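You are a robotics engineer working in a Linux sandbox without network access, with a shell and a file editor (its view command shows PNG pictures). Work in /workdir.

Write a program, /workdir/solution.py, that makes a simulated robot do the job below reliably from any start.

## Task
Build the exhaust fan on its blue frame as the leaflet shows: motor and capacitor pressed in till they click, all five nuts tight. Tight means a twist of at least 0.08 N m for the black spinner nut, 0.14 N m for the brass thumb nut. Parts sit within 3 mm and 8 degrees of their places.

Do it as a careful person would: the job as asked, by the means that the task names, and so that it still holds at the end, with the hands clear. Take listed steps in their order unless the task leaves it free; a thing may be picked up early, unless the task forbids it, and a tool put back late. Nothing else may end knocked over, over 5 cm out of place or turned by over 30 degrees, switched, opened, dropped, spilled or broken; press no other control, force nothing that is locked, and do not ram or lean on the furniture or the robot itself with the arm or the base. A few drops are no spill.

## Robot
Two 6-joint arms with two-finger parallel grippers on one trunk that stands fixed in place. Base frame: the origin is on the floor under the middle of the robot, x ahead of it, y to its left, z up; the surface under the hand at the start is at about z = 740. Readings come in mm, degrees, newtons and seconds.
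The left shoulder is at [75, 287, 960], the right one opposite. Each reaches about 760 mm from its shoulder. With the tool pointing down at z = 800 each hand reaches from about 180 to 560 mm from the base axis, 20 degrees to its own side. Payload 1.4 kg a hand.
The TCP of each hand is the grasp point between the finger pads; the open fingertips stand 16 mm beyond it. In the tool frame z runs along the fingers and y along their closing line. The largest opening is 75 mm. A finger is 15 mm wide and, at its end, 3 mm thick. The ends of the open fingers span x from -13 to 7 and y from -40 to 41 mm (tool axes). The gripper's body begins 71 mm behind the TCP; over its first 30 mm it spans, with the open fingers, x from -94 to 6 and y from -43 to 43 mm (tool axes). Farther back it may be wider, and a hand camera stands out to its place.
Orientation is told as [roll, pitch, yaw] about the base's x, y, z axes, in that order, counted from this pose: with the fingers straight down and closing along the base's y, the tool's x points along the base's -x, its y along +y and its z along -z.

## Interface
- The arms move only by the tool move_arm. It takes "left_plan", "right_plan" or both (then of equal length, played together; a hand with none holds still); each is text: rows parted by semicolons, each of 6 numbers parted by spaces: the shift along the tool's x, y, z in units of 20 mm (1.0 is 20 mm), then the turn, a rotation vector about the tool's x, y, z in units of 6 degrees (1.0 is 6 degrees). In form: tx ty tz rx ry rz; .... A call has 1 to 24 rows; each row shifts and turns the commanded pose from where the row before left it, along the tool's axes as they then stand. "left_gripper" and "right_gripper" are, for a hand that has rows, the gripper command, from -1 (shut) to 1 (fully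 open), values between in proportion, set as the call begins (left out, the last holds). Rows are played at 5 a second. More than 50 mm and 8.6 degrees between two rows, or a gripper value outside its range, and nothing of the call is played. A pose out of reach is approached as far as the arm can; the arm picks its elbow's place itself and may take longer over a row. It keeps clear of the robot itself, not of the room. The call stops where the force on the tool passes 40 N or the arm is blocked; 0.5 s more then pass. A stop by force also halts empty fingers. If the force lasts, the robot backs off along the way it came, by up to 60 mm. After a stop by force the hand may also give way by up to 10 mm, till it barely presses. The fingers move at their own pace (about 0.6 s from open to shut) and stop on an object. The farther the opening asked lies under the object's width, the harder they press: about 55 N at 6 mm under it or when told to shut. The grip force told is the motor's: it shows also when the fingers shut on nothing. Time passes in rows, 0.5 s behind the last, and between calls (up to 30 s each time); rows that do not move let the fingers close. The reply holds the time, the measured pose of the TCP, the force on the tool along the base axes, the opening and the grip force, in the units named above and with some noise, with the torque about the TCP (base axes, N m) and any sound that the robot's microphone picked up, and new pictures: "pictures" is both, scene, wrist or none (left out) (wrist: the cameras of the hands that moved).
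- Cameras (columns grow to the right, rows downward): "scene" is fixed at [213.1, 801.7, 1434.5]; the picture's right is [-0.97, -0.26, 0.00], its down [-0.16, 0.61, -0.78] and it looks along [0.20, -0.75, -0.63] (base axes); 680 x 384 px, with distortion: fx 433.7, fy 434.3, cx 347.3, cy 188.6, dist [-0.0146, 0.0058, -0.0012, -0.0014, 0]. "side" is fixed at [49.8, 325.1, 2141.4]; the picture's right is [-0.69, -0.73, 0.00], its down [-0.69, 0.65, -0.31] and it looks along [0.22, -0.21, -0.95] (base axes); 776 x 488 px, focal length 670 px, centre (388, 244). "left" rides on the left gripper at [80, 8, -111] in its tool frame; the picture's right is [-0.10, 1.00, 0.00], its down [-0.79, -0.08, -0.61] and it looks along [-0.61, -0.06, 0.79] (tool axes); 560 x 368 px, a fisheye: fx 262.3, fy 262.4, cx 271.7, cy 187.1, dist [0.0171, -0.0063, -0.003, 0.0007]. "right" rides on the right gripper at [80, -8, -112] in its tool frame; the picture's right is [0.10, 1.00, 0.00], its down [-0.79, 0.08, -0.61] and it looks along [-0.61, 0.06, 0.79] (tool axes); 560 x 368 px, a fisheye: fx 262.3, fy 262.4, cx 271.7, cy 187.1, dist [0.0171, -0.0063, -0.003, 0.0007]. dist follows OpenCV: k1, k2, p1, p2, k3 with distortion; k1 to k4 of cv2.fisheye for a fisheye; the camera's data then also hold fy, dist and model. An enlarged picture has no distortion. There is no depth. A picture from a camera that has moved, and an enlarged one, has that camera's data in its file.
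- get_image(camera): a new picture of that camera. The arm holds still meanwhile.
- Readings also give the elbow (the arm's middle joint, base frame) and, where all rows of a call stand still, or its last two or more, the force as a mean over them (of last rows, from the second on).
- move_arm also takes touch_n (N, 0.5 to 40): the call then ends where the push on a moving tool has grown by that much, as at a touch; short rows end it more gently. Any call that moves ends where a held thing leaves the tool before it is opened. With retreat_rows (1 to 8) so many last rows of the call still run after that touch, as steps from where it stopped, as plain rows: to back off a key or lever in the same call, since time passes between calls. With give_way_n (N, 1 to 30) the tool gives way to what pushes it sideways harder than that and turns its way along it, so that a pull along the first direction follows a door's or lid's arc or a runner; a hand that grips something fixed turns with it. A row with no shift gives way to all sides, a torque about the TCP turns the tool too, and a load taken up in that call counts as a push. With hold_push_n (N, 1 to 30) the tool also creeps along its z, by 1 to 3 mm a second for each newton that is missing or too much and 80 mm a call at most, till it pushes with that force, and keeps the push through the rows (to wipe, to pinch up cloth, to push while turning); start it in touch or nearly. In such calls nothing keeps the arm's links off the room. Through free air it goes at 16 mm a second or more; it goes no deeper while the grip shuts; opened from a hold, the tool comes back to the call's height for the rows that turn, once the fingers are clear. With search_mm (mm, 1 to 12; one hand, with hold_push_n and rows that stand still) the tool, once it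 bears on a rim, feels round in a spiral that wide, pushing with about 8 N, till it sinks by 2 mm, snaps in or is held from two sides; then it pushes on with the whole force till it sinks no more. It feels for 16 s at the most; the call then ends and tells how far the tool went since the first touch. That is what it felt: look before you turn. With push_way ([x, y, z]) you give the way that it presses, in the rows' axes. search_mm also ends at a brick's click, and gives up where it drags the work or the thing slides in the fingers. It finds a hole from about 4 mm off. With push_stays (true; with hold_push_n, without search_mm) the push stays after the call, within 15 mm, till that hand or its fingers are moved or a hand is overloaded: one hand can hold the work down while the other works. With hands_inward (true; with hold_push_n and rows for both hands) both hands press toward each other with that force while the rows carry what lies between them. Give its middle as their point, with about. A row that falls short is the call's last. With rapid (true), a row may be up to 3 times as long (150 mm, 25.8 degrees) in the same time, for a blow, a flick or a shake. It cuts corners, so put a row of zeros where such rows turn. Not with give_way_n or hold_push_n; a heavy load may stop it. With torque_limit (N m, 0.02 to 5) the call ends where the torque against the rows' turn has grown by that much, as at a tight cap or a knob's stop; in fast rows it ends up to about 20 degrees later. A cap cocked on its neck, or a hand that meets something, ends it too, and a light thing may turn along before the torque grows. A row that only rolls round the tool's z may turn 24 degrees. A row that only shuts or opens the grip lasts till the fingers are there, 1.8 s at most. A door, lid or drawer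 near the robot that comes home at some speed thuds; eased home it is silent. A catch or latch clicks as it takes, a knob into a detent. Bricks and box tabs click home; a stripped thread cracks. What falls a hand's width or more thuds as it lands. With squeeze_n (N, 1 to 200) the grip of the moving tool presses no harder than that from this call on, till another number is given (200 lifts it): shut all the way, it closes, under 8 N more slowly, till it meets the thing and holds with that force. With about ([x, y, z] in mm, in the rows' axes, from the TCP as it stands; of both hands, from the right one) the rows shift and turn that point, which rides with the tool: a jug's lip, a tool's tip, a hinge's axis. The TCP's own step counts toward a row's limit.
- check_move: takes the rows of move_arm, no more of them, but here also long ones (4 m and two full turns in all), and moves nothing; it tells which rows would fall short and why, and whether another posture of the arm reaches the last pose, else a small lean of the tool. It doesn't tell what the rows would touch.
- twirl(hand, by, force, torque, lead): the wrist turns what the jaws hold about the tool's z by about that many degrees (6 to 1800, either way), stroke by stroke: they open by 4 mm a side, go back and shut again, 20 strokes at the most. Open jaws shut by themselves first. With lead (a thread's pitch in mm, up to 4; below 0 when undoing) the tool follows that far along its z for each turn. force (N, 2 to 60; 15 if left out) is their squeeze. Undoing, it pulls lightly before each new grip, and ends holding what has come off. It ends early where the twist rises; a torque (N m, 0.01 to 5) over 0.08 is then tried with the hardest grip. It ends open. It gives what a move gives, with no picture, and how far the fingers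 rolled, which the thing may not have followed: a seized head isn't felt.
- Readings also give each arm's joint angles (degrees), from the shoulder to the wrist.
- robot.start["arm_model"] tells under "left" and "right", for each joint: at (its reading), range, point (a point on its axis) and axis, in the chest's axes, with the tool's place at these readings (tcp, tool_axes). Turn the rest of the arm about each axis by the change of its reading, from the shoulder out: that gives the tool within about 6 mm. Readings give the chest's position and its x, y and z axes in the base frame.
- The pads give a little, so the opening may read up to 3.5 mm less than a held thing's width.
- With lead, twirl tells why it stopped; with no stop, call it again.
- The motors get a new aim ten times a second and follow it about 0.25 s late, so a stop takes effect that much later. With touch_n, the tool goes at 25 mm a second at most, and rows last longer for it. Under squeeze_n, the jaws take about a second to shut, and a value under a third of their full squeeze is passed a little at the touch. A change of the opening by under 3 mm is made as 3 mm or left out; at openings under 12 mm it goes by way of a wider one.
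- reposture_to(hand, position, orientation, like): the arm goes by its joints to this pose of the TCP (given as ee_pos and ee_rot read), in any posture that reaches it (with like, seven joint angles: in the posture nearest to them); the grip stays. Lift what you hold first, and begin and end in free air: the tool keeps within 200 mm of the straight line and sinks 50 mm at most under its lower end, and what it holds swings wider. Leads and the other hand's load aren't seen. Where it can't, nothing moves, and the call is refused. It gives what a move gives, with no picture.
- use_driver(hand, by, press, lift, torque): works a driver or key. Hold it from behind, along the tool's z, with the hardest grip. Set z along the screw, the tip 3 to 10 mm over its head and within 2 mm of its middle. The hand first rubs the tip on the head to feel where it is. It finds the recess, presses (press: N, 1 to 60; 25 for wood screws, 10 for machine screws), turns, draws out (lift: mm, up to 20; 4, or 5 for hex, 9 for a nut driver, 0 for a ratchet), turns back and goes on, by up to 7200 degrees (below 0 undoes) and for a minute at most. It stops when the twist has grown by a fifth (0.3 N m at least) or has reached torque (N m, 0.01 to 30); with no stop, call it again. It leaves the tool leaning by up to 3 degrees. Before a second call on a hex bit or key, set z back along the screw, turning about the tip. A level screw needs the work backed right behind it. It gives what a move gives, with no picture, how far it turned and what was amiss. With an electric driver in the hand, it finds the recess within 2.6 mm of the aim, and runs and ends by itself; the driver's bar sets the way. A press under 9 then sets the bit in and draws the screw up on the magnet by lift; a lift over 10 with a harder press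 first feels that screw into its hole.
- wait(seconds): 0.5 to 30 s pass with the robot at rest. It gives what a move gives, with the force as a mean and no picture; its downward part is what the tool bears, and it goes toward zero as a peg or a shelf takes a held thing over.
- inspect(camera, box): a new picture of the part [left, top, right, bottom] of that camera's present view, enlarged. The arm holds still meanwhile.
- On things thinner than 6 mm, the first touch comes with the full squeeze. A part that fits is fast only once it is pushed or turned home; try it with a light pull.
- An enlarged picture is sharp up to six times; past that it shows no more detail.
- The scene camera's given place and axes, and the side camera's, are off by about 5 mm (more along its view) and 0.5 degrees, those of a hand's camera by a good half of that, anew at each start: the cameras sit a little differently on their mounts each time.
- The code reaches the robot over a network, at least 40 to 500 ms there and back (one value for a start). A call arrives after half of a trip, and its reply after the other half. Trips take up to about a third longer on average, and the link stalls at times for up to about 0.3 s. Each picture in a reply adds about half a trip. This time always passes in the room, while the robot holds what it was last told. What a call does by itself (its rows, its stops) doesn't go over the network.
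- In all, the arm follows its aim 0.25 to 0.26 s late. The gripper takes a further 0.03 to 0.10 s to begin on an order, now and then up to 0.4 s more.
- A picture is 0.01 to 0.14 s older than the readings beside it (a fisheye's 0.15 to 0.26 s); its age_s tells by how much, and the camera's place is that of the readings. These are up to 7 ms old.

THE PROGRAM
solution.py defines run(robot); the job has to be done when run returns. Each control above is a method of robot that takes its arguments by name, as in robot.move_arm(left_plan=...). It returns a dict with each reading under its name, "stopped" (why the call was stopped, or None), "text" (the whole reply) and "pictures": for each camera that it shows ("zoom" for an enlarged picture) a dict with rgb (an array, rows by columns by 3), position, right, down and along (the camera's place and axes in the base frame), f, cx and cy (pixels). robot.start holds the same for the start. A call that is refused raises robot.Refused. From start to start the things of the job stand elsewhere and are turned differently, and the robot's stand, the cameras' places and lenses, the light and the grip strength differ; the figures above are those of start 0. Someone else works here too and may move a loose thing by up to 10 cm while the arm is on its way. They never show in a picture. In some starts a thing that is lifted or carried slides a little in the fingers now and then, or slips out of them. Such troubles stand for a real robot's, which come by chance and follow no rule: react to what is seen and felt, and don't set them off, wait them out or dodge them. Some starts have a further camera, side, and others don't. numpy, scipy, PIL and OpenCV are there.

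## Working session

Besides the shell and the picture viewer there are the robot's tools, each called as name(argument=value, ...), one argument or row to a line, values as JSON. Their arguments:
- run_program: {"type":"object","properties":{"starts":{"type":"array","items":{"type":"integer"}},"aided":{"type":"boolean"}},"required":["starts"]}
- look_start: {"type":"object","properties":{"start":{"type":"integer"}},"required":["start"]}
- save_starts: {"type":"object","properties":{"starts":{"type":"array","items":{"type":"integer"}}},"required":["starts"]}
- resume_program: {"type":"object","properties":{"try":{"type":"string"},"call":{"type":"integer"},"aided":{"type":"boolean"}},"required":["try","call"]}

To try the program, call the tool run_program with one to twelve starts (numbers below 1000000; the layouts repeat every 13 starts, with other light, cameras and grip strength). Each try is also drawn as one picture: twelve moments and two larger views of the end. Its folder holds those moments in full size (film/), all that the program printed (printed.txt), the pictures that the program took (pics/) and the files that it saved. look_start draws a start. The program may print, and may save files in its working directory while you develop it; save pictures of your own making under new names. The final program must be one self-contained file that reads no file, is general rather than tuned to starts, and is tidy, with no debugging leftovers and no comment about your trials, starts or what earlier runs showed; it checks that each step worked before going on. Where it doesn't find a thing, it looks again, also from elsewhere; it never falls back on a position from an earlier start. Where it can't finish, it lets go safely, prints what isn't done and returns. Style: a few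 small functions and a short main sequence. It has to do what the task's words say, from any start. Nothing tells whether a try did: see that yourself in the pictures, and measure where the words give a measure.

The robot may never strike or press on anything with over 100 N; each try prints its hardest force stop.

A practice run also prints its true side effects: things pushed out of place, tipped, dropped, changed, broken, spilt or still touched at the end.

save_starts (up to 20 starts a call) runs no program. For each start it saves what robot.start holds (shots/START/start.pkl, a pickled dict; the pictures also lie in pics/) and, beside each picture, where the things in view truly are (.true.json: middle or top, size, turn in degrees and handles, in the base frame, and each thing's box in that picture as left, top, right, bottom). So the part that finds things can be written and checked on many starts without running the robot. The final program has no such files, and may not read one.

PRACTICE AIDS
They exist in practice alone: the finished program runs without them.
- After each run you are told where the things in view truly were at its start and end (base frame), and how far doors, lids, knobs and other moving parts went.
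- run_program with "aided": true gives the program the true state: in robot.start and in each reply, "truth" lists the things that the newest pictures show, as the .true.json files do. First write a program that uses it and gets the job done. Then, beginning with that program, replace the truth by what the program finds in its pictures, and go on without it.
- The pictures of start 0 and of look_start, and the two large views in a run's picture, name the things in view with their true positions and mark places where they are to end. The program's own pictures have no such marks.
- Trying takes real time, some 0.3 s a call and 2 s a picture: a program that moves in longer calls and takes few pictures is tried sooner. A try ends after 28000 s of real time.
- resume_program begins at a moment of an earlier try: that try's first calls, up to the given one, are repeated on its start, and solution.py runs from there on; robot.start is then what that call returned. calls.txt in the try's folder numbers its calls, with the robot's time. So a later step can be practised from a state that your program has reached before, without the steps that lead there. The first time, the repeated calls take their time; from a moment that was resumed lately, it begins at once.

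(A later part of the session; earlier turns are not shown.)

```bash
cd /workdir && cat src/78_plan.py src/82_handle.py
```

```text
# ---------------------------------------------------------------- choosing grips and routes

FINGERTIP = 16.3
SPINS = np.arange(0, 360, 10)
NEVER = 1e6


@dataclass
class Grips:
    """Ways to hold a kind of part: one row for each style, one column for each spin about the part's axis."""
    tools: np.ndarray  # the tool's poses in the part's axes
    widths: np.ndarray
    leans: np.ndarray  # of the fingers from the part's axis
    costs: np.ndarray


@dataclass
class Plan:
    hand: Hand
    part: Part
    choice: tuple  # the style and the spin of the grip
    goal: np.ndarray  # where the part is to go
    final: bool

    @property
    def grip(self):
        return grips_for(self.part.kind).tools[self.choice]

    @property
    def width(self):
        return grips_for(self.part.kind).widths[self.choice[0]]

    @property
    def opening(self):
        return opening_for(self.part.kind, self.width)


def opening_for(kind, width):
    return min(FULLY_OPEN, width + 2 * kind.room)


@cache
def finger_points(opening):
    tip, root = (Shape(Block(piece)) for piece in (FINGER_TIP, FINGER_ROOT))
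    points = np.vstack([tip.points, root.points[::3]]) + [0, opening / 2, 0]
    return np.vstack([points, points * [1, -1, 1]])


BODY_POINTS = np.vstack([point for shape in (PALM, CAMERA) for point in (shape.skin(19), shape.points[::40])])
SIGHT_LINE = np.linspace((20, 0, -22), (80, 0, -128), 16)  # the camera's last sight of a part before the grip


def spread(tools, points):
    """The points of a hand at each of a stack of tool poses."""
    return points @ tools[:, :3, :3].transpose(0, 2, 1) + tools[:, None, :3, 3]


@cache
def grips_for(kind):
    def pinch(z, overreach, axes):
        return pose((0, kind.pinch_aside, z), axes) @ pose((0, 0, overreach - FINGERTIP))

    most = 150 if len(kind.tilts) > 1 else 50
    styles = [(pinch(z, overreach, tool_axes(0, lean)), kind.width, lean, rank + abs(lean) / 25)
              for rank, (z, overreach) in enumerate(kind.pinches) for lean in range(-most, most + 1, 5)]
    length = 2 * kind.shape.middle[2]
    if 90 in kind.tilts and length < 60:
        styles += [(pinch(length / 2, 5, turn(x=way) @ FINGERS_DOWN), length, 90, 6) for way in (90, -90)]
    tools = np.array([[spun(spin) @ style[0] for spin in SPINS] for style in styles])
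    widths, leans, costs = (np.array(column, float) for column in list(zip(*styles))[1:])
    costs = np.repeat(costs[:, None], len(SPINS), 1)
    period = kind.symmetry // 10 or 1
    for row, width in enumerate(widths):
        fingers = finger_points(opening_for(kind, width))
        away = [kind.shape.distance(spread(tools[row, :period], points).reshape(-1, 3)).reshape(period, -1).min(1)
                for points in (fingers[fingers[:, 2] > -5], fingers[fingers[:, 2] <= -5], BODY_POINTS)]
        clear = (away[0] > 1) & (away[1] > 3) & (away[2] > 9)
        costs[row] += np.tile(np.where(clear, 0, NEVER), len(SPINS) // period)
    if kind.pinch_aside:
        costs[:, SPINS % 90 != 0] = NEVER
    return Grips(tools, widths, leans, costs)


def gaps(tools, points, reliefs):
    """How high the points of a hand stay above each relief, at each of the tool's poses."""
    points = spread(tools, points)
    cells = cells_of(points)
    return np.array([(points[..., 2] - relief[cells]).min(1) for relief in reliefs])


def grip_costs(hand, kind, place, reliefs, rise=40):
    """What each grip costs for a part at a place, when the hand comes down from the given rise."""
    grips = grips_for(kind)
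    tools = place @ grips.tools
    rows, columns = np.nonzero((grips.costs < NEVER) & (tools[..., 2, 2] < -0.52) & (abs(tools[..., 2, 1]) < 0.66))
    tools = tools[rows, columns]
    slack = np.minimum(hand.slack(tools), hand.slack(pose(rise * UP) @ tools))
    costs = np.full(grips.costs.shape, NEVER)
    for width in set(grips.widths):
        chosen = (slack > 3) & (grips.widths[rows] == width)
        opened, shut, body = (gaps(tools[chosen], points, reliefs) for points in (
            finger_points(opening_for(kind, width)), finger_points(width), BODY_POINTS))
        crowding = np.dot([NEVER, 6, 2, 0.7], opened < 1.4) + np.dot([NEVER, 3], shut[:2] < 1.4)
        crowding += NEVER * (body[2] < 3) + 3 * (body[3] < 12)
        costs[rows[chosen], columns[chosen]] = crowding + np.maximum(28 - slack[chosen], 0) ** 2 / 100
    return costs + grips.costs + 8 * abs((place @ grips.tools)[..., 2, 1])


def blindness(kind, place, reliefs):
    """Costs for the grips whose camera cannot see past the things round a part that is to be picked up."""
    tools = place @ grips_for(kind).tools
    return np.dot([4, 4, 2], gaps(tools.reshape(-1, 4, 4), SIGHT_LINE, reliefs[1:]) < 0).reshape(tools.shape[:2])


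def can_grip(bench, kind, place, reliefs):
    return any(grip_costs(hand, kind, place, reliefs).min() < NEVER for hand in bench.hands)


def lying(place):
    """The rotation of a part laid down with its top toward x."""
    over = place[:3, :3] if abs(place[2, 2]) < 0.7 else turn(y=90)
    return turn(z=-bearing(over[:, 2])) @ over


def resting(kind, spot, rotation):
    """The pose of a part that rests, so turned, with its middle over the spot."""
    place = pose(spot - UP * (kind.shape.points @ rotation[2]).min(), rotation)
    return place if rotation[2, 2] >= 0.7 else place @ pose(-kind.shape.middle * UP)


def free_spots(bench, part, keep_clear=None):
    """Some places, well apart, where the part could be set down."""
    room = bench.room(part) * (1 if keep_clear is None else ~keep_clear(GROUND))
    room = depth_in(room > 0) * CELL - part.shape.reach
    barred = (room < 6) | (abs(GROUND[..., 1]) > 460) | (GROUND[..., 0] > 620)
    merit = np.minimum(room, 35) - np.maximum(abs(GROUND[..., 1]) - 320, 0) / 2 - NEVER * barred
    spots = []
    for x, y in itertools.product((280, 400, 500), (-240, -120, 0, 120, 240)):
        scores = merit - 0.2 * norm(GROUND[..., :2] - (x, y), 2)
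        spot = GROUND.reshape(-1, 3)[scores.argmax()].copy()
        if scores.max() > -NEVER / 2 and all(norm(spot[:2] - other[:2]) > 60 for other in spots):
            spots.append(np.r_[spot[:2], bench.floor(spot)])
    return spots


def cheapest(starts, ends, symmetry):
    """The best grip for going from one table of costs to another: its cost, hand, style, spin and further spin."""
    shifts = range(0, len(SPINS), symmetry // 10 or 1)
    total = starts + np.min([np.roll(ends, -shift, -1) for shift in shifts], 0)
    hand, style, spin = np.unravel_index(total.argmin(), total.shape)
    shift = min(shifts, key=lambda shift: ends[hand, style, (spin + shift) % len(SPINS)])
    return total.min(), hand, style, spin, shift


def plan_move(bench, part, goals, symmetry, rise=40, dislike=lambda hand, tools: 0, keep_clear=None):
    """The first move of the best route that takes the part to one of the goals, by way of free spots if need be.
    dislike gives further costs for the tool's poses at a goal."""
    kind, reliefs, grips = part.kind, bench.reliefs(part), grips_for(part.kind)

    def costs_at(place, rise=40):
        return np.array([grip_costs(hand, kind, place, reliefs, rise) for hand in bench.hands])

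    def options(start, targets):
        for place, ends, freedom, rest in targets:
            cost, *choice = cheapest(start, ends, freedom)
            yield cost + rest, place, rest == 0, choice

    def best(start, targets):
        return min(options(start, targets), key=lambda option: option[0], default=(NEVER, None, False, [0] * 4))

    def dislikes(goal):
        return [dislike(hand, goal @ grips.tools) + np.zeros(grips.costs.shape) for hand in bench.hands]

    targets = [(goal, costs_at(goal, rise) + dislikes(goal), symmetry, 0) for goal in goals]
    here = costs_at(bench.grounded(part)) + blindness(kind, part.place, reliefs)
    if best(here, targets)[0] > 12:
        spots = free_spots(bench, part, keep_clear)
        stages = [[resting(kind, spot, np.eye(3)) for spot in spots]]
        if part.tilt > 20:
            stages.append([resting(kind, spot, turn(z=yaw) @ lying(part.place))
                           for spot in spots for yaw in range(0, 360, 30)])
        for stage, freedom in zip(stages, (0, kind.symmetry)):
            tables = [(place, costs_at(place)) for place in stage]
            targets += [(place, table, freedom, 8 + best(table + blindness(kind, place, reliefs), targets)[0])
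                        for place, table in tables]
    cost, place, final, (hand, style, spin, shift) = best(here, targets)
    if cost >= NEVER:
        raise Trouble("no grip takes the %s to its place" % kind.name)
    return Plan(bench.hands[hand], part, (style, spin), place @ spun(SPINS[shift]), final)


def plan_unloading(bench, plan):
    """The plan with a free spot for its goal, where the part is to rest the way it did before."""
    part, reliefs = plan.part, bench.reliefs(plan.part)
    goals = [resting(part.kind, spot, turn(z=yaw) @ part.place[:3, :3])
             for spot in free_spots(bench, part) for yaw in range(0, 360, 30)]
    goal = min([bench.grounded(part)] + goals,
               key=lambda goal: grip_costs(plan.hand, part.kind, goal, reliefs)[plan.choice])
    return replace(plan, goal=goal, final=False)


# ---------------------------------------------------------------- picking up and setting down

def picture_of(bench, hand, points, *without):
    view = hand.zoom(points)
    view.blockers += bench.blockers(*without)
    return view


def sight(bench, hand, thing, reach):
    """Looks at a thing from where the hand is, and notes its pose. Tells if it is there, or hidden."""
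    view = picture_of(bench, hand, around(thing.points[::5], reach), thing)
    if view.blocked(thing.points).mean() > 0.6:
        return True
    place, mark = None, 0
    for height in (0, -5, 5):
        if mark < 0.55:
            found = examine(thing.kind, view, [raised(bench.grounded(thing), height)], reach)
            place, mark = found if found[1] > mark else (place, mark)
    if mark > 0.35:
        bench.put(thing, place)
        read_label(thing, view)
    return mark > 0.35


def sight_load(hand, view):
    """Notes how the held part sits between the fingers; it may have slid or swung. Tells how well it showed."""
    part, tool = hand.load, hand.tool
    view = copy(view)
    view.blockers = hand_shapes(tool, hand.opening)
    doubt, axes = [2, 1, 2, 1.5, 3, 1.5], tool[:3, :3]
    place, share = fit_well(part.shape, tool @ part.held, view, doubt, 14, axes)
    if share < 0.55:
        ray = unit(hand.mount[:3, 3] * [-1, 0, -1])
        guesses = [tool @ pose(depth * ray, turn(y=swing)) @ part.held
                   for depth in range(-8, 21, 4) for swing in range(-36, 37, 6)]
        for guess in slide(part.shape, guesses, view, 18, ways=view.camera[:3, :2].T)[:5]:
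            other, other_share = fit_well(part.shape, guess, view, doubt, 9, axes)
            if other_share > share + 0.05 and abs(change_to(other, place)[:3] @ axes[:, 1]) < 4:
                place, share = other, other_share
    if part.kind is MOTOR:  # it may also have turned about its shaft
        turned = fit_well(part.shape, key_turned_right(view, place), view, doubt, 7, axes)
        place, share = max((place, share), turned, key=lambda result: result[1])
    if share > 0.35:
        part.held = inverse(tool) @ place
    return share


def load_points(hand):
    return around(carry(hand.tool @ hand.load.held, hand.load.shape.points[::5]), 10)


def way_out(tool):
    """The direction that is as nearly upward as the fingers can go without moving sideways."""
    return unit(UP - tool[2, 1] * tool[:3, 1])


def backed_off(tool, distance):
    return moved(tool, distance * way_out(tool))


def standing_off(bench, hand, tool, opening):
    """The pose backed off so far that the fingers meet nothing when the arm arrives a little wide of it."""
    relief = bench.reliefs()[2]
    for distance in range(40, 140, 5):
        fingers = carry(backed_off(tool, distance), finger_points(opening))
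        if (fingers[:, 2] - relief[cells_of(fingers)]).min() > 14:
            break
    return within_reach(hand, backed_off(tool, distance))


def grasp(plan, place):
    """Comes down from just above the part, and shuts the fingers on it."""
    hand, part, tool = plan.hand, plan.part, place @ plan.grip
    hand.sink_to(tool, 1.2, way_out(tool))
    held = inverse(hand.tool) @ place
    held[1, 3] = inverse(plan.grip)[1, 3]
    hand.stay(opening=0)
    hand.stay()
    hand.load, hand.plan, part.held = part, plan, held
    if not hand.holds():
        raise Trouble("the fingers missed the %s" % part.kind.name)


def pick(bench, plan):
    """Takes the part. Tells if it did: one that lies otherwise than planned needs a new plan."""
    hand, part, planned = plan.hand, plan.part, plan.part.place
    above = standing_off(bench, hand, planned @ plan.grip, plan.opening)
    travel(hand, above, opening=plan.opening)
    for within, reach in ((3, 20), (1.5, 5)):
        hand.settle(above, within)
        if not sight(bench, hand, part, reach):
            raise Trouble("the %s is not where it was" % part.kind.name)
        above = backed_off(part.place @ plan.grip, 17)
        if abs(change_to(part.place, planned)).max() > 12 or hand.slack(above) < 3:
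            return False
    grasp(plan, part.place)
    hand.shift(40 * UP, 10)
    hand.check_load()
    return True


def let_go(bench, hand):
    hand.relax()
    part, hand.load = hand.load, None
    bench.put(part, hand.tool @ part.held if part.seat is None else bench.frame.place @ part.seat)
    part.held = None
    hand.stay(opening=hand.plan.opening)


def putting_pose(bench, plan):
    """The tool pose for setting the held part down; as far as the hand has room, it makes up for a skew grip."""
    part, goal = plan.part, plan.goal
    skew = turn_of(goal @ plan.grip @ part.held @ inverse(goal))
    tools = [moved(goal, np.r_[0, 0, 0, share * skew]) @ inverse(part.held) for share in np.linspace(0, 1, 5)]
    clear = gaps(np.array(tools), BODY_POINTS, bench.reliefs(part)[1:2])[0] > 6
    return tools[clear.argmax() if clear.any() else -1]


def set_down(bench, plan):
    hand, part = plan.hand, plan.part
    travel(hand, raised(putting_pose(bench, plan), 35))
    sight_load(hand, hand.zoom(load_points(hand)))
    hand.sink_to(raised(putting_pose(bench, plan), 5), 2)
    hand.shift((change_to(plan.goal, hand.tool @ part.held)[2] - 4) * UP, 3)
    hand.check_load()
    let_go(bench, hand)
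    bench.put(part, plan.goal)
    hand.move(standing_off(bench, hand, hand.tool, plan.opening), 10)
    if not sight(bench, hand, part, 10):
        raise Trouble("the %s did not stay where it was put" % part.kind.name)


def fetch(bench, part, goals, symmetry, **wishes):
    """Gets the part into a hand that can take it to one of the goals, setting it down on the way if need be."""
    for _ in range(7):
        plan = plan_move(bench, part, goals, symmetry, **wishes)
        make_way(bench, plan.hand)
        if pick(bench, plan):
            if plan.final:
                return plan
            set_down(bench, plan)
    raise Trouble("the %s could not be brought into reach" % part.kind.name)


def put_aside(bench, part, keep_clear, will_do=lambda kind, place: True):
    rotation = np.eye(3) if part.tilt < 20 else part.place[:3, :3]
    spots = [resting(part.kind, spot, rotation) for spot in free_spots(bench, part, keep_clear)]
    goals = [spot for spot in spots if will_do(part.kind, spot)] or spots
    set_down(bench, fetch(bench, part, goals, 0, keep_clear=keep_clear))


def within_grasp(bench, part):
    return can_grip(bench, part.kind, bench.grounded(part), bench.reliefs(part))


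def make_room(bench, part):
    """Takes the loose things next to a part away, till the fingers can get at it."""
    def near(points):
        return norm(points[..., :2] - part.middle[:2], -1) < part.shape.reach + 70

    for other in sorted(bench.parts, key=lambda other: norm(other.points - part.middle, 1).min()):
        if other is not part and other.seat is None and near(other.points).any():
            if not within_grasp(bench, part) and within_grasp(bench, other):
                put_aside(bench, other, near)


# ---------------------------------------------------------------- bringing the frame within reach

UPRIGHT_REACH = 450  # how far from its shoulder a hand can stand upright on a nut and roll all round


def stud_points(frame):
    return carry(frame, [(*stud, 0) for stud in STUDS])


def covers(frame, points, margin):
    return abs(carry(inverse(frame), points)[..., :2]).max(-1) < 80 + margin


def reach_cost(site):
    """How hard it is for the hands to stand upright over the studs of a frame on this site."""
    left, right = (norm((stud_points(site) - shoulder)[:, :2], 1) for shoulder in SHOULDER.values())
    strains = [np.maximum(far - 400, 0) ** 2 / 1000 + NEVER * (far > UPRIGHT_REACH) for far in (left, right)]
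    return (np.minimum(strains[0] + 2, strains[1]).sum() + sum(max(far.mean() - 450, 0) for far in (left, right)) / 10
            + max(260 - stud_points(site)[:, 0].min(), 0) / 12)


def choose_site(bench):
    """A place for the frame at which a hand can stand upright over every stud, with little in the way."""
    light = [part for part in bench.parts if part.kind not in (DUCT, GUARD, SPACER)]
    room, inland = depth_in(bench.heights(bench.frame, *light) == TABLE) * CELL, bench.inland
    plate = np.array(list(itertools.product(np.linspace(-80, 80, 17), np.linspace(-80, 80, 17), [0])))
    outlines = [part.points[::10] for part in light]

    def cost(site):
        gap, footing = room[cells_of(carry(site, plate))].min(), inland[cells_of(stud_points(site))].min()
        if gap < 8 or footing < 8:
            return NEVER
        return (reach_cost(site) + max(25 - gap, 0) / 4 + max(45 - footing, 0) ** 2 / 100
                + sum(2 * covers(site, outline, 12).any() for outline in outlines))

    sites = [pose((x, y, TABLE), turn(z=yaw)) for x in range(260, 421, 5) for y in range(-200, 201, 10)
             for yaw in range(0, 90, 15)]
    site = min(sites, key=cost)
    if cost(site) >= NEVER:
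        raise Trouble("there is no room to work on the frame")
    return site


def clear_site(bench, site):
    """Takes away the parts that lie on the site, or so near it that the fan would keep the fingers from them."""
    def in_the_way(points):
        return covers(site, points, 25) | covers(bench.frame.place, points, 10)

    future = copy(bench)
    future.frame, future.parts = Part(FAN, site), []
    stays_in_reach = partial(can_grip, bench, reliefs=future.reliefs())
    for part in sorted(bench.parts, key=lambda part: -part.shape.reach):
        if part.seat is None and part.kind not in (DUCT, GUARD, SPACER) and covers(site, part.points, 100).any():
            if covers(site, part.points, 12).any() or not stays_in_reach(part.kind, bench.grounded(part)):
                make_room(bench, part)
                put_aside(bench, part, in_the_way, stays_in_reach)


def bring_frame(bench):
    site = choose_site(bench)
    clear_site(bench, site)
    make_room(bench, bench.frame)
    plan = fetch(bench, bench.frame, [site], 90)
    set_down(bench, plan)
    bench.site = plan.goal
```

```bash
cd /workdir && cat src/90_main.py dev/hooks.py exp/e11.py dev/build.sh
```

```text
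# ---------------------------------------------------------------- one step of the leaflet

def awkwardness(bench, step, hand, tools):
    """Costs for grips that turn the camera from the frame, that lean far, or that cannot roll all round a nut."""
    behind = ((bench.frame.place[:3, 3] - tools[..., :3, 3]) * tools[..., :3, 0])[..., :2].sum(-1)
    stiff = (tools[..., 2, 2] > -0.999) | (hand.joints(tools)[..., 2].min(-1, keepdims=True) < JOINT_LOW[2] + 4)
    lean = np.degrees(np.arccos(np.minimum(-tools[..., 2, 2], 1)))
    return 0.04 * np.maximum(behind + 30, 0) + np.maximum(lean - 20, 0) + NEVER * step.screws * stiff


def stretch(frame, step):
    """How far the place of a step is from the nearer shoulder."""
    return min(norm((frame @ step.seat)[:2, 3] - shoulder[:2]) for shoulder in SHOULDER.values())


def next_step(bench, kind):
    """Of the empty places for a kind of part, the one that is hardest to reach."""
    empty = [step for step in STEPS if step.kind is kind and all(part.step is not step for part in bench.built)]
    return max(empty, key=partial(stretch, bench.frame.place))


def put_in(bench, step):
    """Fetches a part and puts it on its guides. Gives the hand, which still holds it."""
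    if not bench.loose(step.kind):
        raise Trouble("no %s was found" % step.kind.name)
    part = min(bench.loose(step.kind),
               key=lambda part: (not within_grasp(bench, part), norm(part.middle - bench.frame.middle)))
    make_room(bench, part)
    goal = bench.frame.place @ step.seat
    plan = fetch(bench, part, [goal], step.kind.symmetry,
                 rise=step.entry + 20, dislike=partial(awkwardness, bench, step))
    seat, part.rise, part.fast = step.seat @ inverse(goal) @ plan.goal, step.stall, not step.stall
    try:
        insert(bench, plan.hand, step, seat)
    except Trouble:
        if not plan.hand.holds() and norm(change_to(plan.hand.tool @ part.held, bench.frame.place @ seat)[:2]) < 4:
            part.seat, part.step = seat, step  # it may have slipped onto its guides, which is checked next
        raise
    part.seat, part.step = seat, step
    return plan.hand


def shows_on_guides(bench, hand, part):
    view = hand.zoom(np.vstack([around(bench.frame.points[::5], 15), part.points]))
    follow_frame(bench, hand, [view], 45, 24)
    view.blockers = hand.view_blockers() + bench.blockers(part)
    place, share = fit_well(part.shape, raised(part.place, part.rise), view, [1, 1, 3, 0.5, 0.5, 2], 8)
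    return share * colour_share(view, part.kind, place) > 0.3 and len(view.edges_of(part.shape, place)) > 25


def check_on_guides(bench, part):
    """Looks at a part from several sides; if it never shows where it was put, it counts as loose again."""
    if not any(shows_on_guides(bench, look_with_nearer_hand(bench, part.middle, *how), part) for how in SURVEY_LOOKS):
        part.seat = part.step = None
        raise Trouble("the %s is not in its place" % part.kind.name)


def take_hold_again(bench, part, goal):
    """Grips a part that is on its guides."""
    plan = plan_move(bench, part, [goal], 360, dislike=partial(awkwardness, bench, part.step))
    hand = plan.hand
    make_way(bench, hand)
    travel(hand, raised(part.place, 45) @ plan.grip, opening=plan.opening)
    follow_frame(bench, hand, [hand.zoom(bench.frame.points[::5])])
    hand.settle(raised(part.place, 22) @ plan.grip, 1.5)
    try:
        grasp(plan, raised(part.place, part.rise))
    except Trouble:
        if hand.opening < 4:
            part.seat = part.step = None
        raise
    return hand


def make_fast(bench, hand):
    part = hand.load
    if part.step.snaps:
        press_home(bench, hand, part.seat)
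    if part.step.screws:
        screw_down(bench, hand, part.seat)
    part.fast = True
    let_go(bench, hand)
    hand.shift(45 * UP)
    if not shows_on_guides(bench, hand, part):
        check_on_guides(bench, part)
    part.done = True


def lead_back(bench):
    """Slides the fan back to its site by the guard's hub."""
    guard = bench.built_in(GUARD)
    hand = take_hold_again(bench, guard, bench.site @ guard.seat)
    goal = bench.site @ inverse(on_table(bench.frame.place)) @ hand.tool
    hand.move(goal, 2.5)
    hand.settle(goal, 2.5, 3)
    bench.put(bench.frame, on_table(hand.tool @ guard.held @ inverse(guard.seat)))
    make_fast(bench, hand)


def install(bench, kind):
    """Builds in the next part of a kind, or finishes the one that a mishap left half done."""
    part = next((part for part in bench.built if not part.done), None)
    if part:
        check_on_guides(bench, part)
        if not part.fast:
            make_fast(bench, take_hold_again(bench, part, part.place))
        part.done = True
        return
    step = next_step(bench, kind)
    if kind is NUT and stretch(bench.frame.place, step) > max(UPRIGHT_REACH - 5, stretch(bench.site, step) + 6):
        lead_back(bench)  # tightening a nut has turned it
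    make_fast(bench, put_in(bench, step))


# ---------------------------------------------------------------- after a mishap

MISHAPS = (Trouble, ValueError, IndexError, ArithmeticError, cv2.error)  # a poor picture can break a fit


def free_hand(bench, hand):
    """Sets down what the hand still carries, and takes it up and aside."""
    hand.rest()
    if hand.holds() and hand.load.seat is None:
        with suppress(*MISHAPS):
            set_down(bench, plan_unloading(bench, hand.plan))
    if hand.load:
        let_go(bench, hand)
    park(hand)


def find_frame(bench):
    """Looks for the frame round the place where it was last known to be, and then all over the table."""
    near = bench.frame.place
    for how, hand in itertools.product(SURVEY_LOOKS, bench.hands[::1 if near[1, 3] > 0 else -1]):
        bench.put(bench.frame, on_table(near))
        make_way(bench, hand)
        look(hand, bench.frame.place[:3, 3], *how)
        with suppress(Trouble):
            follow_frame(bench, hand, [hand.zoom(around(bench.frame.points[::5], 90))], 120, 45)
            if follow_frame(bench, hand, [hand.zoom(around(bench.frame.points[::5], 10))]) > 0.55:
                return
    calibrate(bench)


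def take_stock(bench):
    for hand in bench.hands:
        free_hand(bench, hand)
    if bench.stations:
        find_frame(bench)
        survey(bench)
    if bench.site is not None and not bench.built and norm(change_to(bench.site, bench.frame.place)[:2]) > 25:
        bring_frame(bench)


def persevere(bench, job):
    """Does a job; after each mishap it looks at everything anew and tries again. Gives the trouble if it gives up."""
    last = None
    for _ in range(7):
        try:
            if last:
                take_stock(bench)
            job(bench)
            return None
        except MISHAPS as trouble:
            last = trouble
    return last


# ---------------------------------------------------------------- the whole job

JOBS = [("finding the frame", calibrate), ("finding the parts", survey), ("bringing the frame near", bring_frame),
        ("measuring the frame", calibrate), ("finding the parts again", survey),
        *((step.kind.name, partial(install, kind=step.kind)) for step in STEPS)]


def run(robot):
    bench = Bench([Hand(robot, side) for side in SHOULDER])
    for k, (name, job) in enumerate(JOBS):
        trouble = persevere(bench, job)
        if trouble:
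            print("Stopped, because %s. Not done: %s." % (trouble, ", ".join(name for name, _ in JOBS[k:])))
            break
    else:
        print("The fan is built.")
    for hand in bench.hands:
        with suppress(*MISHAPS):
            free_hand(bench, hand)


# ================================================================ DEV HOOKS (not in the final file)
import pickle, time, traceback, os
np.set_printoptions(precision=2, suppress=True, linewidth=220)
DEV = dict(log=[], n=0, out=None, clock=0, truth=None, t0=time.time(), pics=0, calls=0)
def say(*a):
    if DEV['out'] is None: DEV['out'] = open('dev.txt', 'w')
    DEV['out'].write('%6.1f #%d ' % (DEV['clock'], DEV['calls']) + ' '.join(str(np.round(x, 2)) if isinstance(x, (np.ndarray, float)) else str(x) for x in a) + '\n'); DEV['out'].flush()
def overlay(view, items, gamma=0.7):
    im = (255*(view.rgb[..., ::-1]/255.)**gamma).astype(np.uint8).copy()
    for k, (shape, place) in enumerate(items):
        e = view.edges_of(shape, place)
        if len(e):
            for u in view.pixels(carry(place, e[:, :3])):
                cv2.circle(im, tuple((u*16).astype(int)), 12, [(0,255,0),(255,0,255),(0,255,255),(255,255,0)][k%4], -1, cv2.LINE_AA, 4)
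    return im
def snap(view, items=(), tag=''):
    cv2.imwrite('o%04d_%s.jpg' % (DEV['calls'], tag), overlay(view, items), [1, 88])
class Spy:
    def __init__(self, robot): self._r = robot; self.start = robot.start; self.Refused = robot.Refused; DEV['truth'] = robot.start.get('truth')
    def __getattr__(self, name):
        def f(**k):
            r = getattr(self._r, name)(**k); DEV['calls'] += 1
            DEV['clock'] = r.get('clock', DEV['clock']); DEV['pics'] += len(r.get('pictures') or {})
            if r.get('truth'): DEV['truth'] = r['truth']
            DEV['log'].append((name, k, {a: b for a, b in r.items() if a != 'pictures'}, {a: {x: y for x, y in b.items() if x != 'rgb'} for a, b in (r.get('pictures') or {}).items()}))
            if r.get('stopped'): say('STOPPED', name, r['stopped'])
            return r
        return f
def truth(word):
    return [t for t in DEV['truth'] if word in t['name']]
def extra(r):
    """The reply's text without the readings."""
    return ' | '.join(l for l in r['text'].split('\n') if not l.startswith(('left_', 'right_', 'chest', 'clock')))
def guarded(main):
    def run(robot):
        try: main(Spy(robot))
        except Exception: say(traceback.format_exc()); print(traceback.format_exc()[-120:])
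        say('END pics', DEV['pics'], 'real', round(time.time()-DEV['t0']), 'cpu', round(time.process_time()))
        pickle.dump(DEV['log'], open('log.pkl', 'wb'))
    return run
KIND_WORDS = {'rotor': ROTOR, 'guard': GUARD, 'duct': DUCT, 'motor': MOTOR, 'spacer': SPACER, 'capacitor': CAPACITOR, 'spinner': SPINNER, 'thumb': NUT, 'collar': COLLAR}
ALL_KINDS = {k.name: k for k in LOOSE_KINDS + [FRAME, BOARD]}
def pp(p):
    return '[%.1f %.1f %.1f|t%.1f b%.0f y%.1f]' % (*p[:3, 3], angle_between(p[:3, 2], UP), bearing(p[:3, 2]), bearing(p[:3, 0]))
def checkpoint(bench, tag):
    def part(p): return None if p is None else (p.kind.name, dict({k: v for k, v in vars(p).items() if k != 'kind'}, step=None if p.step is None else STEPS.index(p.step)))
    hands = [dict({k: v for k, v in vars(h).items() if k not in ('robot', 'reply', 'load', 'lens', 'plan')}, lens=dict(h.lens, rgb=h.lens['rgb'].shape)) for h in bench.hands]
    state = dict(hands=hands, frame=part(bench.frame), board=part(bench.board), parts=[part(p) for p in bench.parts], votes=bench.votes.clip(-100, 100).astype(np.int8), site=bench.site, calls=DEV['calls'], job=DEV.get('job', 0),
                 stations=[[(h.side, a, s) for h, a, s in st] for st in bench.stations],
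                 reply={k: v for k, v in max((h.reply for h in bench.hands), key=lambda r: r['clock']).items() if k not in ('pictures', 'truth')})
    pickle.dump(state, open('ck_%d_%s.pkl' % (DEV['calls'], tag), 'wb')); say('CHECKPOINT', tag)
def restore(robot, state):
    def part(p): return None if p is None else Part(ALL_KINDS[p[0]], **dict(p[1], step=None if p[1].get('step') is None else STEPS[p[1]['step']]))
    hands = []
    for d in state['hands']:
        h = Hand.__new__(Hand); vars(h).update(d); h.robot = robot; h.reply = state['reply']; h.load = h.plan = None; h.at_rest = False; h.clicked = False; h.gains = d.get('gains', np.ones(3)); h.lens = dict(h.lens, rgb=np.zeros(h.lens['rgb'], np.uint8)); hands.append(h)
    bench = Bench.__new__(Bench); Bench.__init__(bench, hands); bench.frame = part(state['frame']); bench.board = part(state['board']); bench.parts = [part(p) for p in state['parts']]
    bench.stations = [[(hands[int(s == 'right')], a, v) for s, a, v in st] for st in state.get('stations', [])]
    bench.site = state.get('site'); bench.votes = (state['votes'] if 'votes' in state else np.unpackbits(state['bare'])[:CELLS[0]*CELLS[1]].reshape(CELLS)).astype(int); DEV['calls'] = state['calls']; DEV['job'] = state.get('job', 0)
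    return bench
def embedded():
    import base64, zlib
    return pickle.loads(zlib.decompress(base64.b85decode(CK))) if 'CK' in globals() else None
def traced(name, show):
    inner = globals()[name]
    def f(*a, **k):
        r = inner(*a, **k); show(r, *a, **k); return r
    globals()[name] = f
def show_plan(p, *a, **k):
    t = p.part.place @ p.grip; u = p.goal @ p.grip
    say('PLAN', p.part.kind.name, p.hand.side, 'final' if p.final else 'via', pp(p.part.place), '->', pp(p.goal), 'w', p.width, 'lean %.0f -> %.0f' % (angle_between(t[:3, 2], -UP), angle_between(u[:3, 2], -UP)), 'j', p.hand.joints(t).round(), p.hand.joints(u).round())
traced('plan_move', show_plan)
def keep_view(view, tag, **more):
    names = {id(k.shape): n for n, k in ALL_KINDS.items()}; names.update({id(PALM): 'palm', id(FINGERS[1]): 'f1', id(FINGERS[-1]): 'f-1'})
    pickle.dump(dict(png=cv2.imencode('.png', view.rgb)[1], f=view.focal, c=view.centre, fisheye=view.fisheye, camera=view.camera, blockers=[(names.get(id(s)), p) for s, p in view.blockers], **more), open('v%04d_%s.pkl' % (DEV['calls'], tag), 'wb'))
def show_examine(r, kind, view, guesses, *a):
    say('  examine', kind.name, 'mark %.2f' % r[1], None if r[0] is None else pp(r[0]), '' if r[0] is None or len(guesses) > 1 else 'moved %s' % change_to(r[0], guesses[0]).round(1))
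    if r[1] < DEV.get('keep', 0.62): keep_view(view, 'ex', kind=kind.name, guesses=guesses, args=a, result=r)
    if DEV.get('snaps', 1): snap(view, [(kind.shape, guesses[0] if r[0] is None else r[0])], kind.name.split()[0])
traced('examine', show_examine)
def show_load(r, hand, view):
    if r < DEV.get('keep', 0.62): keep_view(view, 'load', kind=hand.load.kind.name, tool=hand.tool, held=hand.load.held, opening=hand.opening, mount=hand.mount)
    if DEV.get('snaps', 1): v = copy(view); v.blockers = hand_shapes(hand.tool, hand.opening); snap(v, [(hand.load.shape, hand.tool @ hand.load.held)], 'load')
traced('sight_load', show_load)
traced('sight_load', lambda r, hand, view: say('  load share %.2f' % r, 'held', hand.load.held[:3, 3], turn_of(hand.load.held @ np.diag([-1, 1, -1, 1])), 'width', hand.opening))
traced('pick', lambda r, bench, plan: r and say('  picked', plan.part.kind.name, 'width', plan.hand.opening, 'force', plan.hand.force, 'held', plan.part.held[:3, 3], 'nominal', inverse(plan.grip)[:3, 3]))

_sink = Hand.sink_to
def sink_traced(self, tool, *a, **k):
    n = DEV['calls']; _sink(self, tool, *a, **k); say('  sink', DEV['calls'] - n, 'left', change_to(tool, self.tool))
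Hand.sink_to = sink_traced

def rel(bench, hand, seat):
    p = inverse(bench.frame.place @ seat) @ hand.tool @ hand.load.held
    return 'rel %s %s F %s strain %s w %.1f' % (p[:3, 3].round(1), turn_of(p).round(1), hand.force, hand.strain[:3].round(1), hand.opening)
def brief(*words):
    return [(t['centre'], t['yaw'], t['tilt']) for w in words for t in (truth(w) if DEV['truth'] else []) if w == 'frame' or t['centre'][2] > 765]
_lower = lower
def lower(bench, hand, step, seat):
    say('  RAN IN', step.kind.name, 'entry', step.entry, rel(bench, hand, seat)); r = _lower(bench, hand, step, seat); say('  LOWER', 'in' if r else 'MISS', rel(bench, hand, seat), 'clicked' * hand.load.clicked); return r
_follow = follow_frame
def follow_frame(bench, hand, views, *a):
    old = bench.frame.place
    try: r = _follow(bench, hand, views, *a)
    except Trouble:
        keep_view(views[0], 'frame', frame=old); snap(views[0], [(FRAME.shape, old)], 'lost'); raise
    say('  frame share %.2f' % r, 'moved', change_to(bench.frame.place, old).round(1), pp(bench.frame.place), brief('frame'))
    if r < 0.55: keep_view(views[0], 'frame', frame=old)
    if DEV.get('snaps', 1):
        for k, v in enumerate(views): snap(v, [((FRAME_WITH_SPINNER if bench.built_in(SPINNER) else FRAME).shape, bench.frame.place)], 'frame%d' % k)
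    return r
traced('press_home', lambda r, bench, hand, seat: say('  PRESSED', hand.load.clicked, rel(bench, hand, seat)))
traced('credence', lambda r, view, part: say('    credence %.2f' % r))
def show_sweep(r, hand, middle, start, end, speed, **o):
    if end > start: p = inverse(middle) @ hand.tool @ hand.load.held; say('    sweep %.0f->%.0f v%.0f' % (start, rolled(hand, middle), speed), p[:3, 3].round(1), 'Tz', hand.twist, 'w', hand.opening, 'STOP' * bool(r), hand.reply.get('heard') or '')
traced('sweep', show_sweep)
traced('rehearse', lambda r, hand, tool, trails: say('  rehearse off', change_to(hand.tool, tool).round(1), 'trail', trails[-1]))

def _trouble(self, msg): Exception.__init__(self, msg); say('TROUBLE', msg, [f.name for f in traceback.extract_stack()[-9:-1] if f.name not in ('f', 'logged')]); DEV['troubles'] = DEV.get('troubles', []) + ['#%d %s' % (DEV['calls'], msg[:50])]
Trouble.__init__ = _trouble
traced('solve_errors', lambda r, hands, stations: say('  cal', len(stations[-1]), stations[-1][-1][0].side, pp(r[0]), 'miss %.1f' % r[1]))
traced('choose_site', lambda r, bench: say('SITE', pp(r)))
traced('set_down', lambda r, bench, plan: say('  SET DOWN', plan.part.kind.name, pp(plan.part.place), 'off', change_to(plan.part.place, plan.goal).round(1)))
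traced('take_stock', lambda r, bench: say('TOOK STOCK', pp(bench.frame.place) if bench.stations else '', 'lacking', [k.name for k in lacking(bench)]))
traced('shows_on_guides', lambda r, bench, hand, part: say('  SEAT' if r else '  SEAT-MISS', part.kind.name, r))
traced('put_aside', lambda r, bench, part, *a: say('  PUT ASIDE', part.kind.name))
def telling(job):
    def f(bench):
        try: return job(bench)
        except Trouble: raise
        except Exception as e:
            say('TROUBLE-ERROR', traceback.format_exc()); DEV['troubles'] = DEV.get('troubles', []) + ['#%d %r' % (DEV['calls'], e)]; raise
    return f
take_stock = telling(take_stock)
_persevere = persevere
def persevere(bench, job):
    k = DEV.get('job', 0); name = ALL_JOBS[k][0]; say('JOB', k, name)
    r = _persevere(bench, telling(job)); DEV['job'] = k + 1
    if job is survey: say('PARTS', 'lacking', [k.name for k in lacking(bench)], *['\n      %s %s' % (p.kind.name, pp(p.place)) for p in bench.things])
    if job is calibrate: say('ERRORS', *[h.errors for h in bench.hands])
    say('DONE' if r is None else 'FAILED', name, brief(name.split()[0], 'frame'))
    if r is None: checkpoint(bench, 'j%d' % (k + 1))
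    if k + 1 >= DEV.get('last', 99) or len(DEV.get('troubles', [])) > DEV.get('patience', 99): return r or 'dev stop'
    return r
ALL_JOBS = list(JOBS)
_run = run
def whole(robot):
    global Bench, Hand
    ck = embedded()
    if ck:
        bench = restore(robot, ck); JOBS[:ck['job']] = []; Bench = lambda hands: bench; Hand = lambda *a: None
    _run(robot); print(DEV.get('troubles', []))
DEV['patience']=7
run=guarded(whole)
#!/bin/bash
# usage: dev/build.sh [experiment.py [checkpoint.pkl]]   (no argument: the plain final file)
cd /workdir
if [ -z "$1" ]; then cat src/*.py > solution.py; else cat src/*.py dev/hooks.py "$1" > solution.py; fi
if [ -n "$2" ]; then python3 -c "
import base64,zlib,sys
print('CK=%r'%base64.b85encode(zlib.compress(open(sys.argv[1],'rb').read())))" "$2" >> solution.py; fi
python3 -m py_compile solution.py && wc -l solution.py
```

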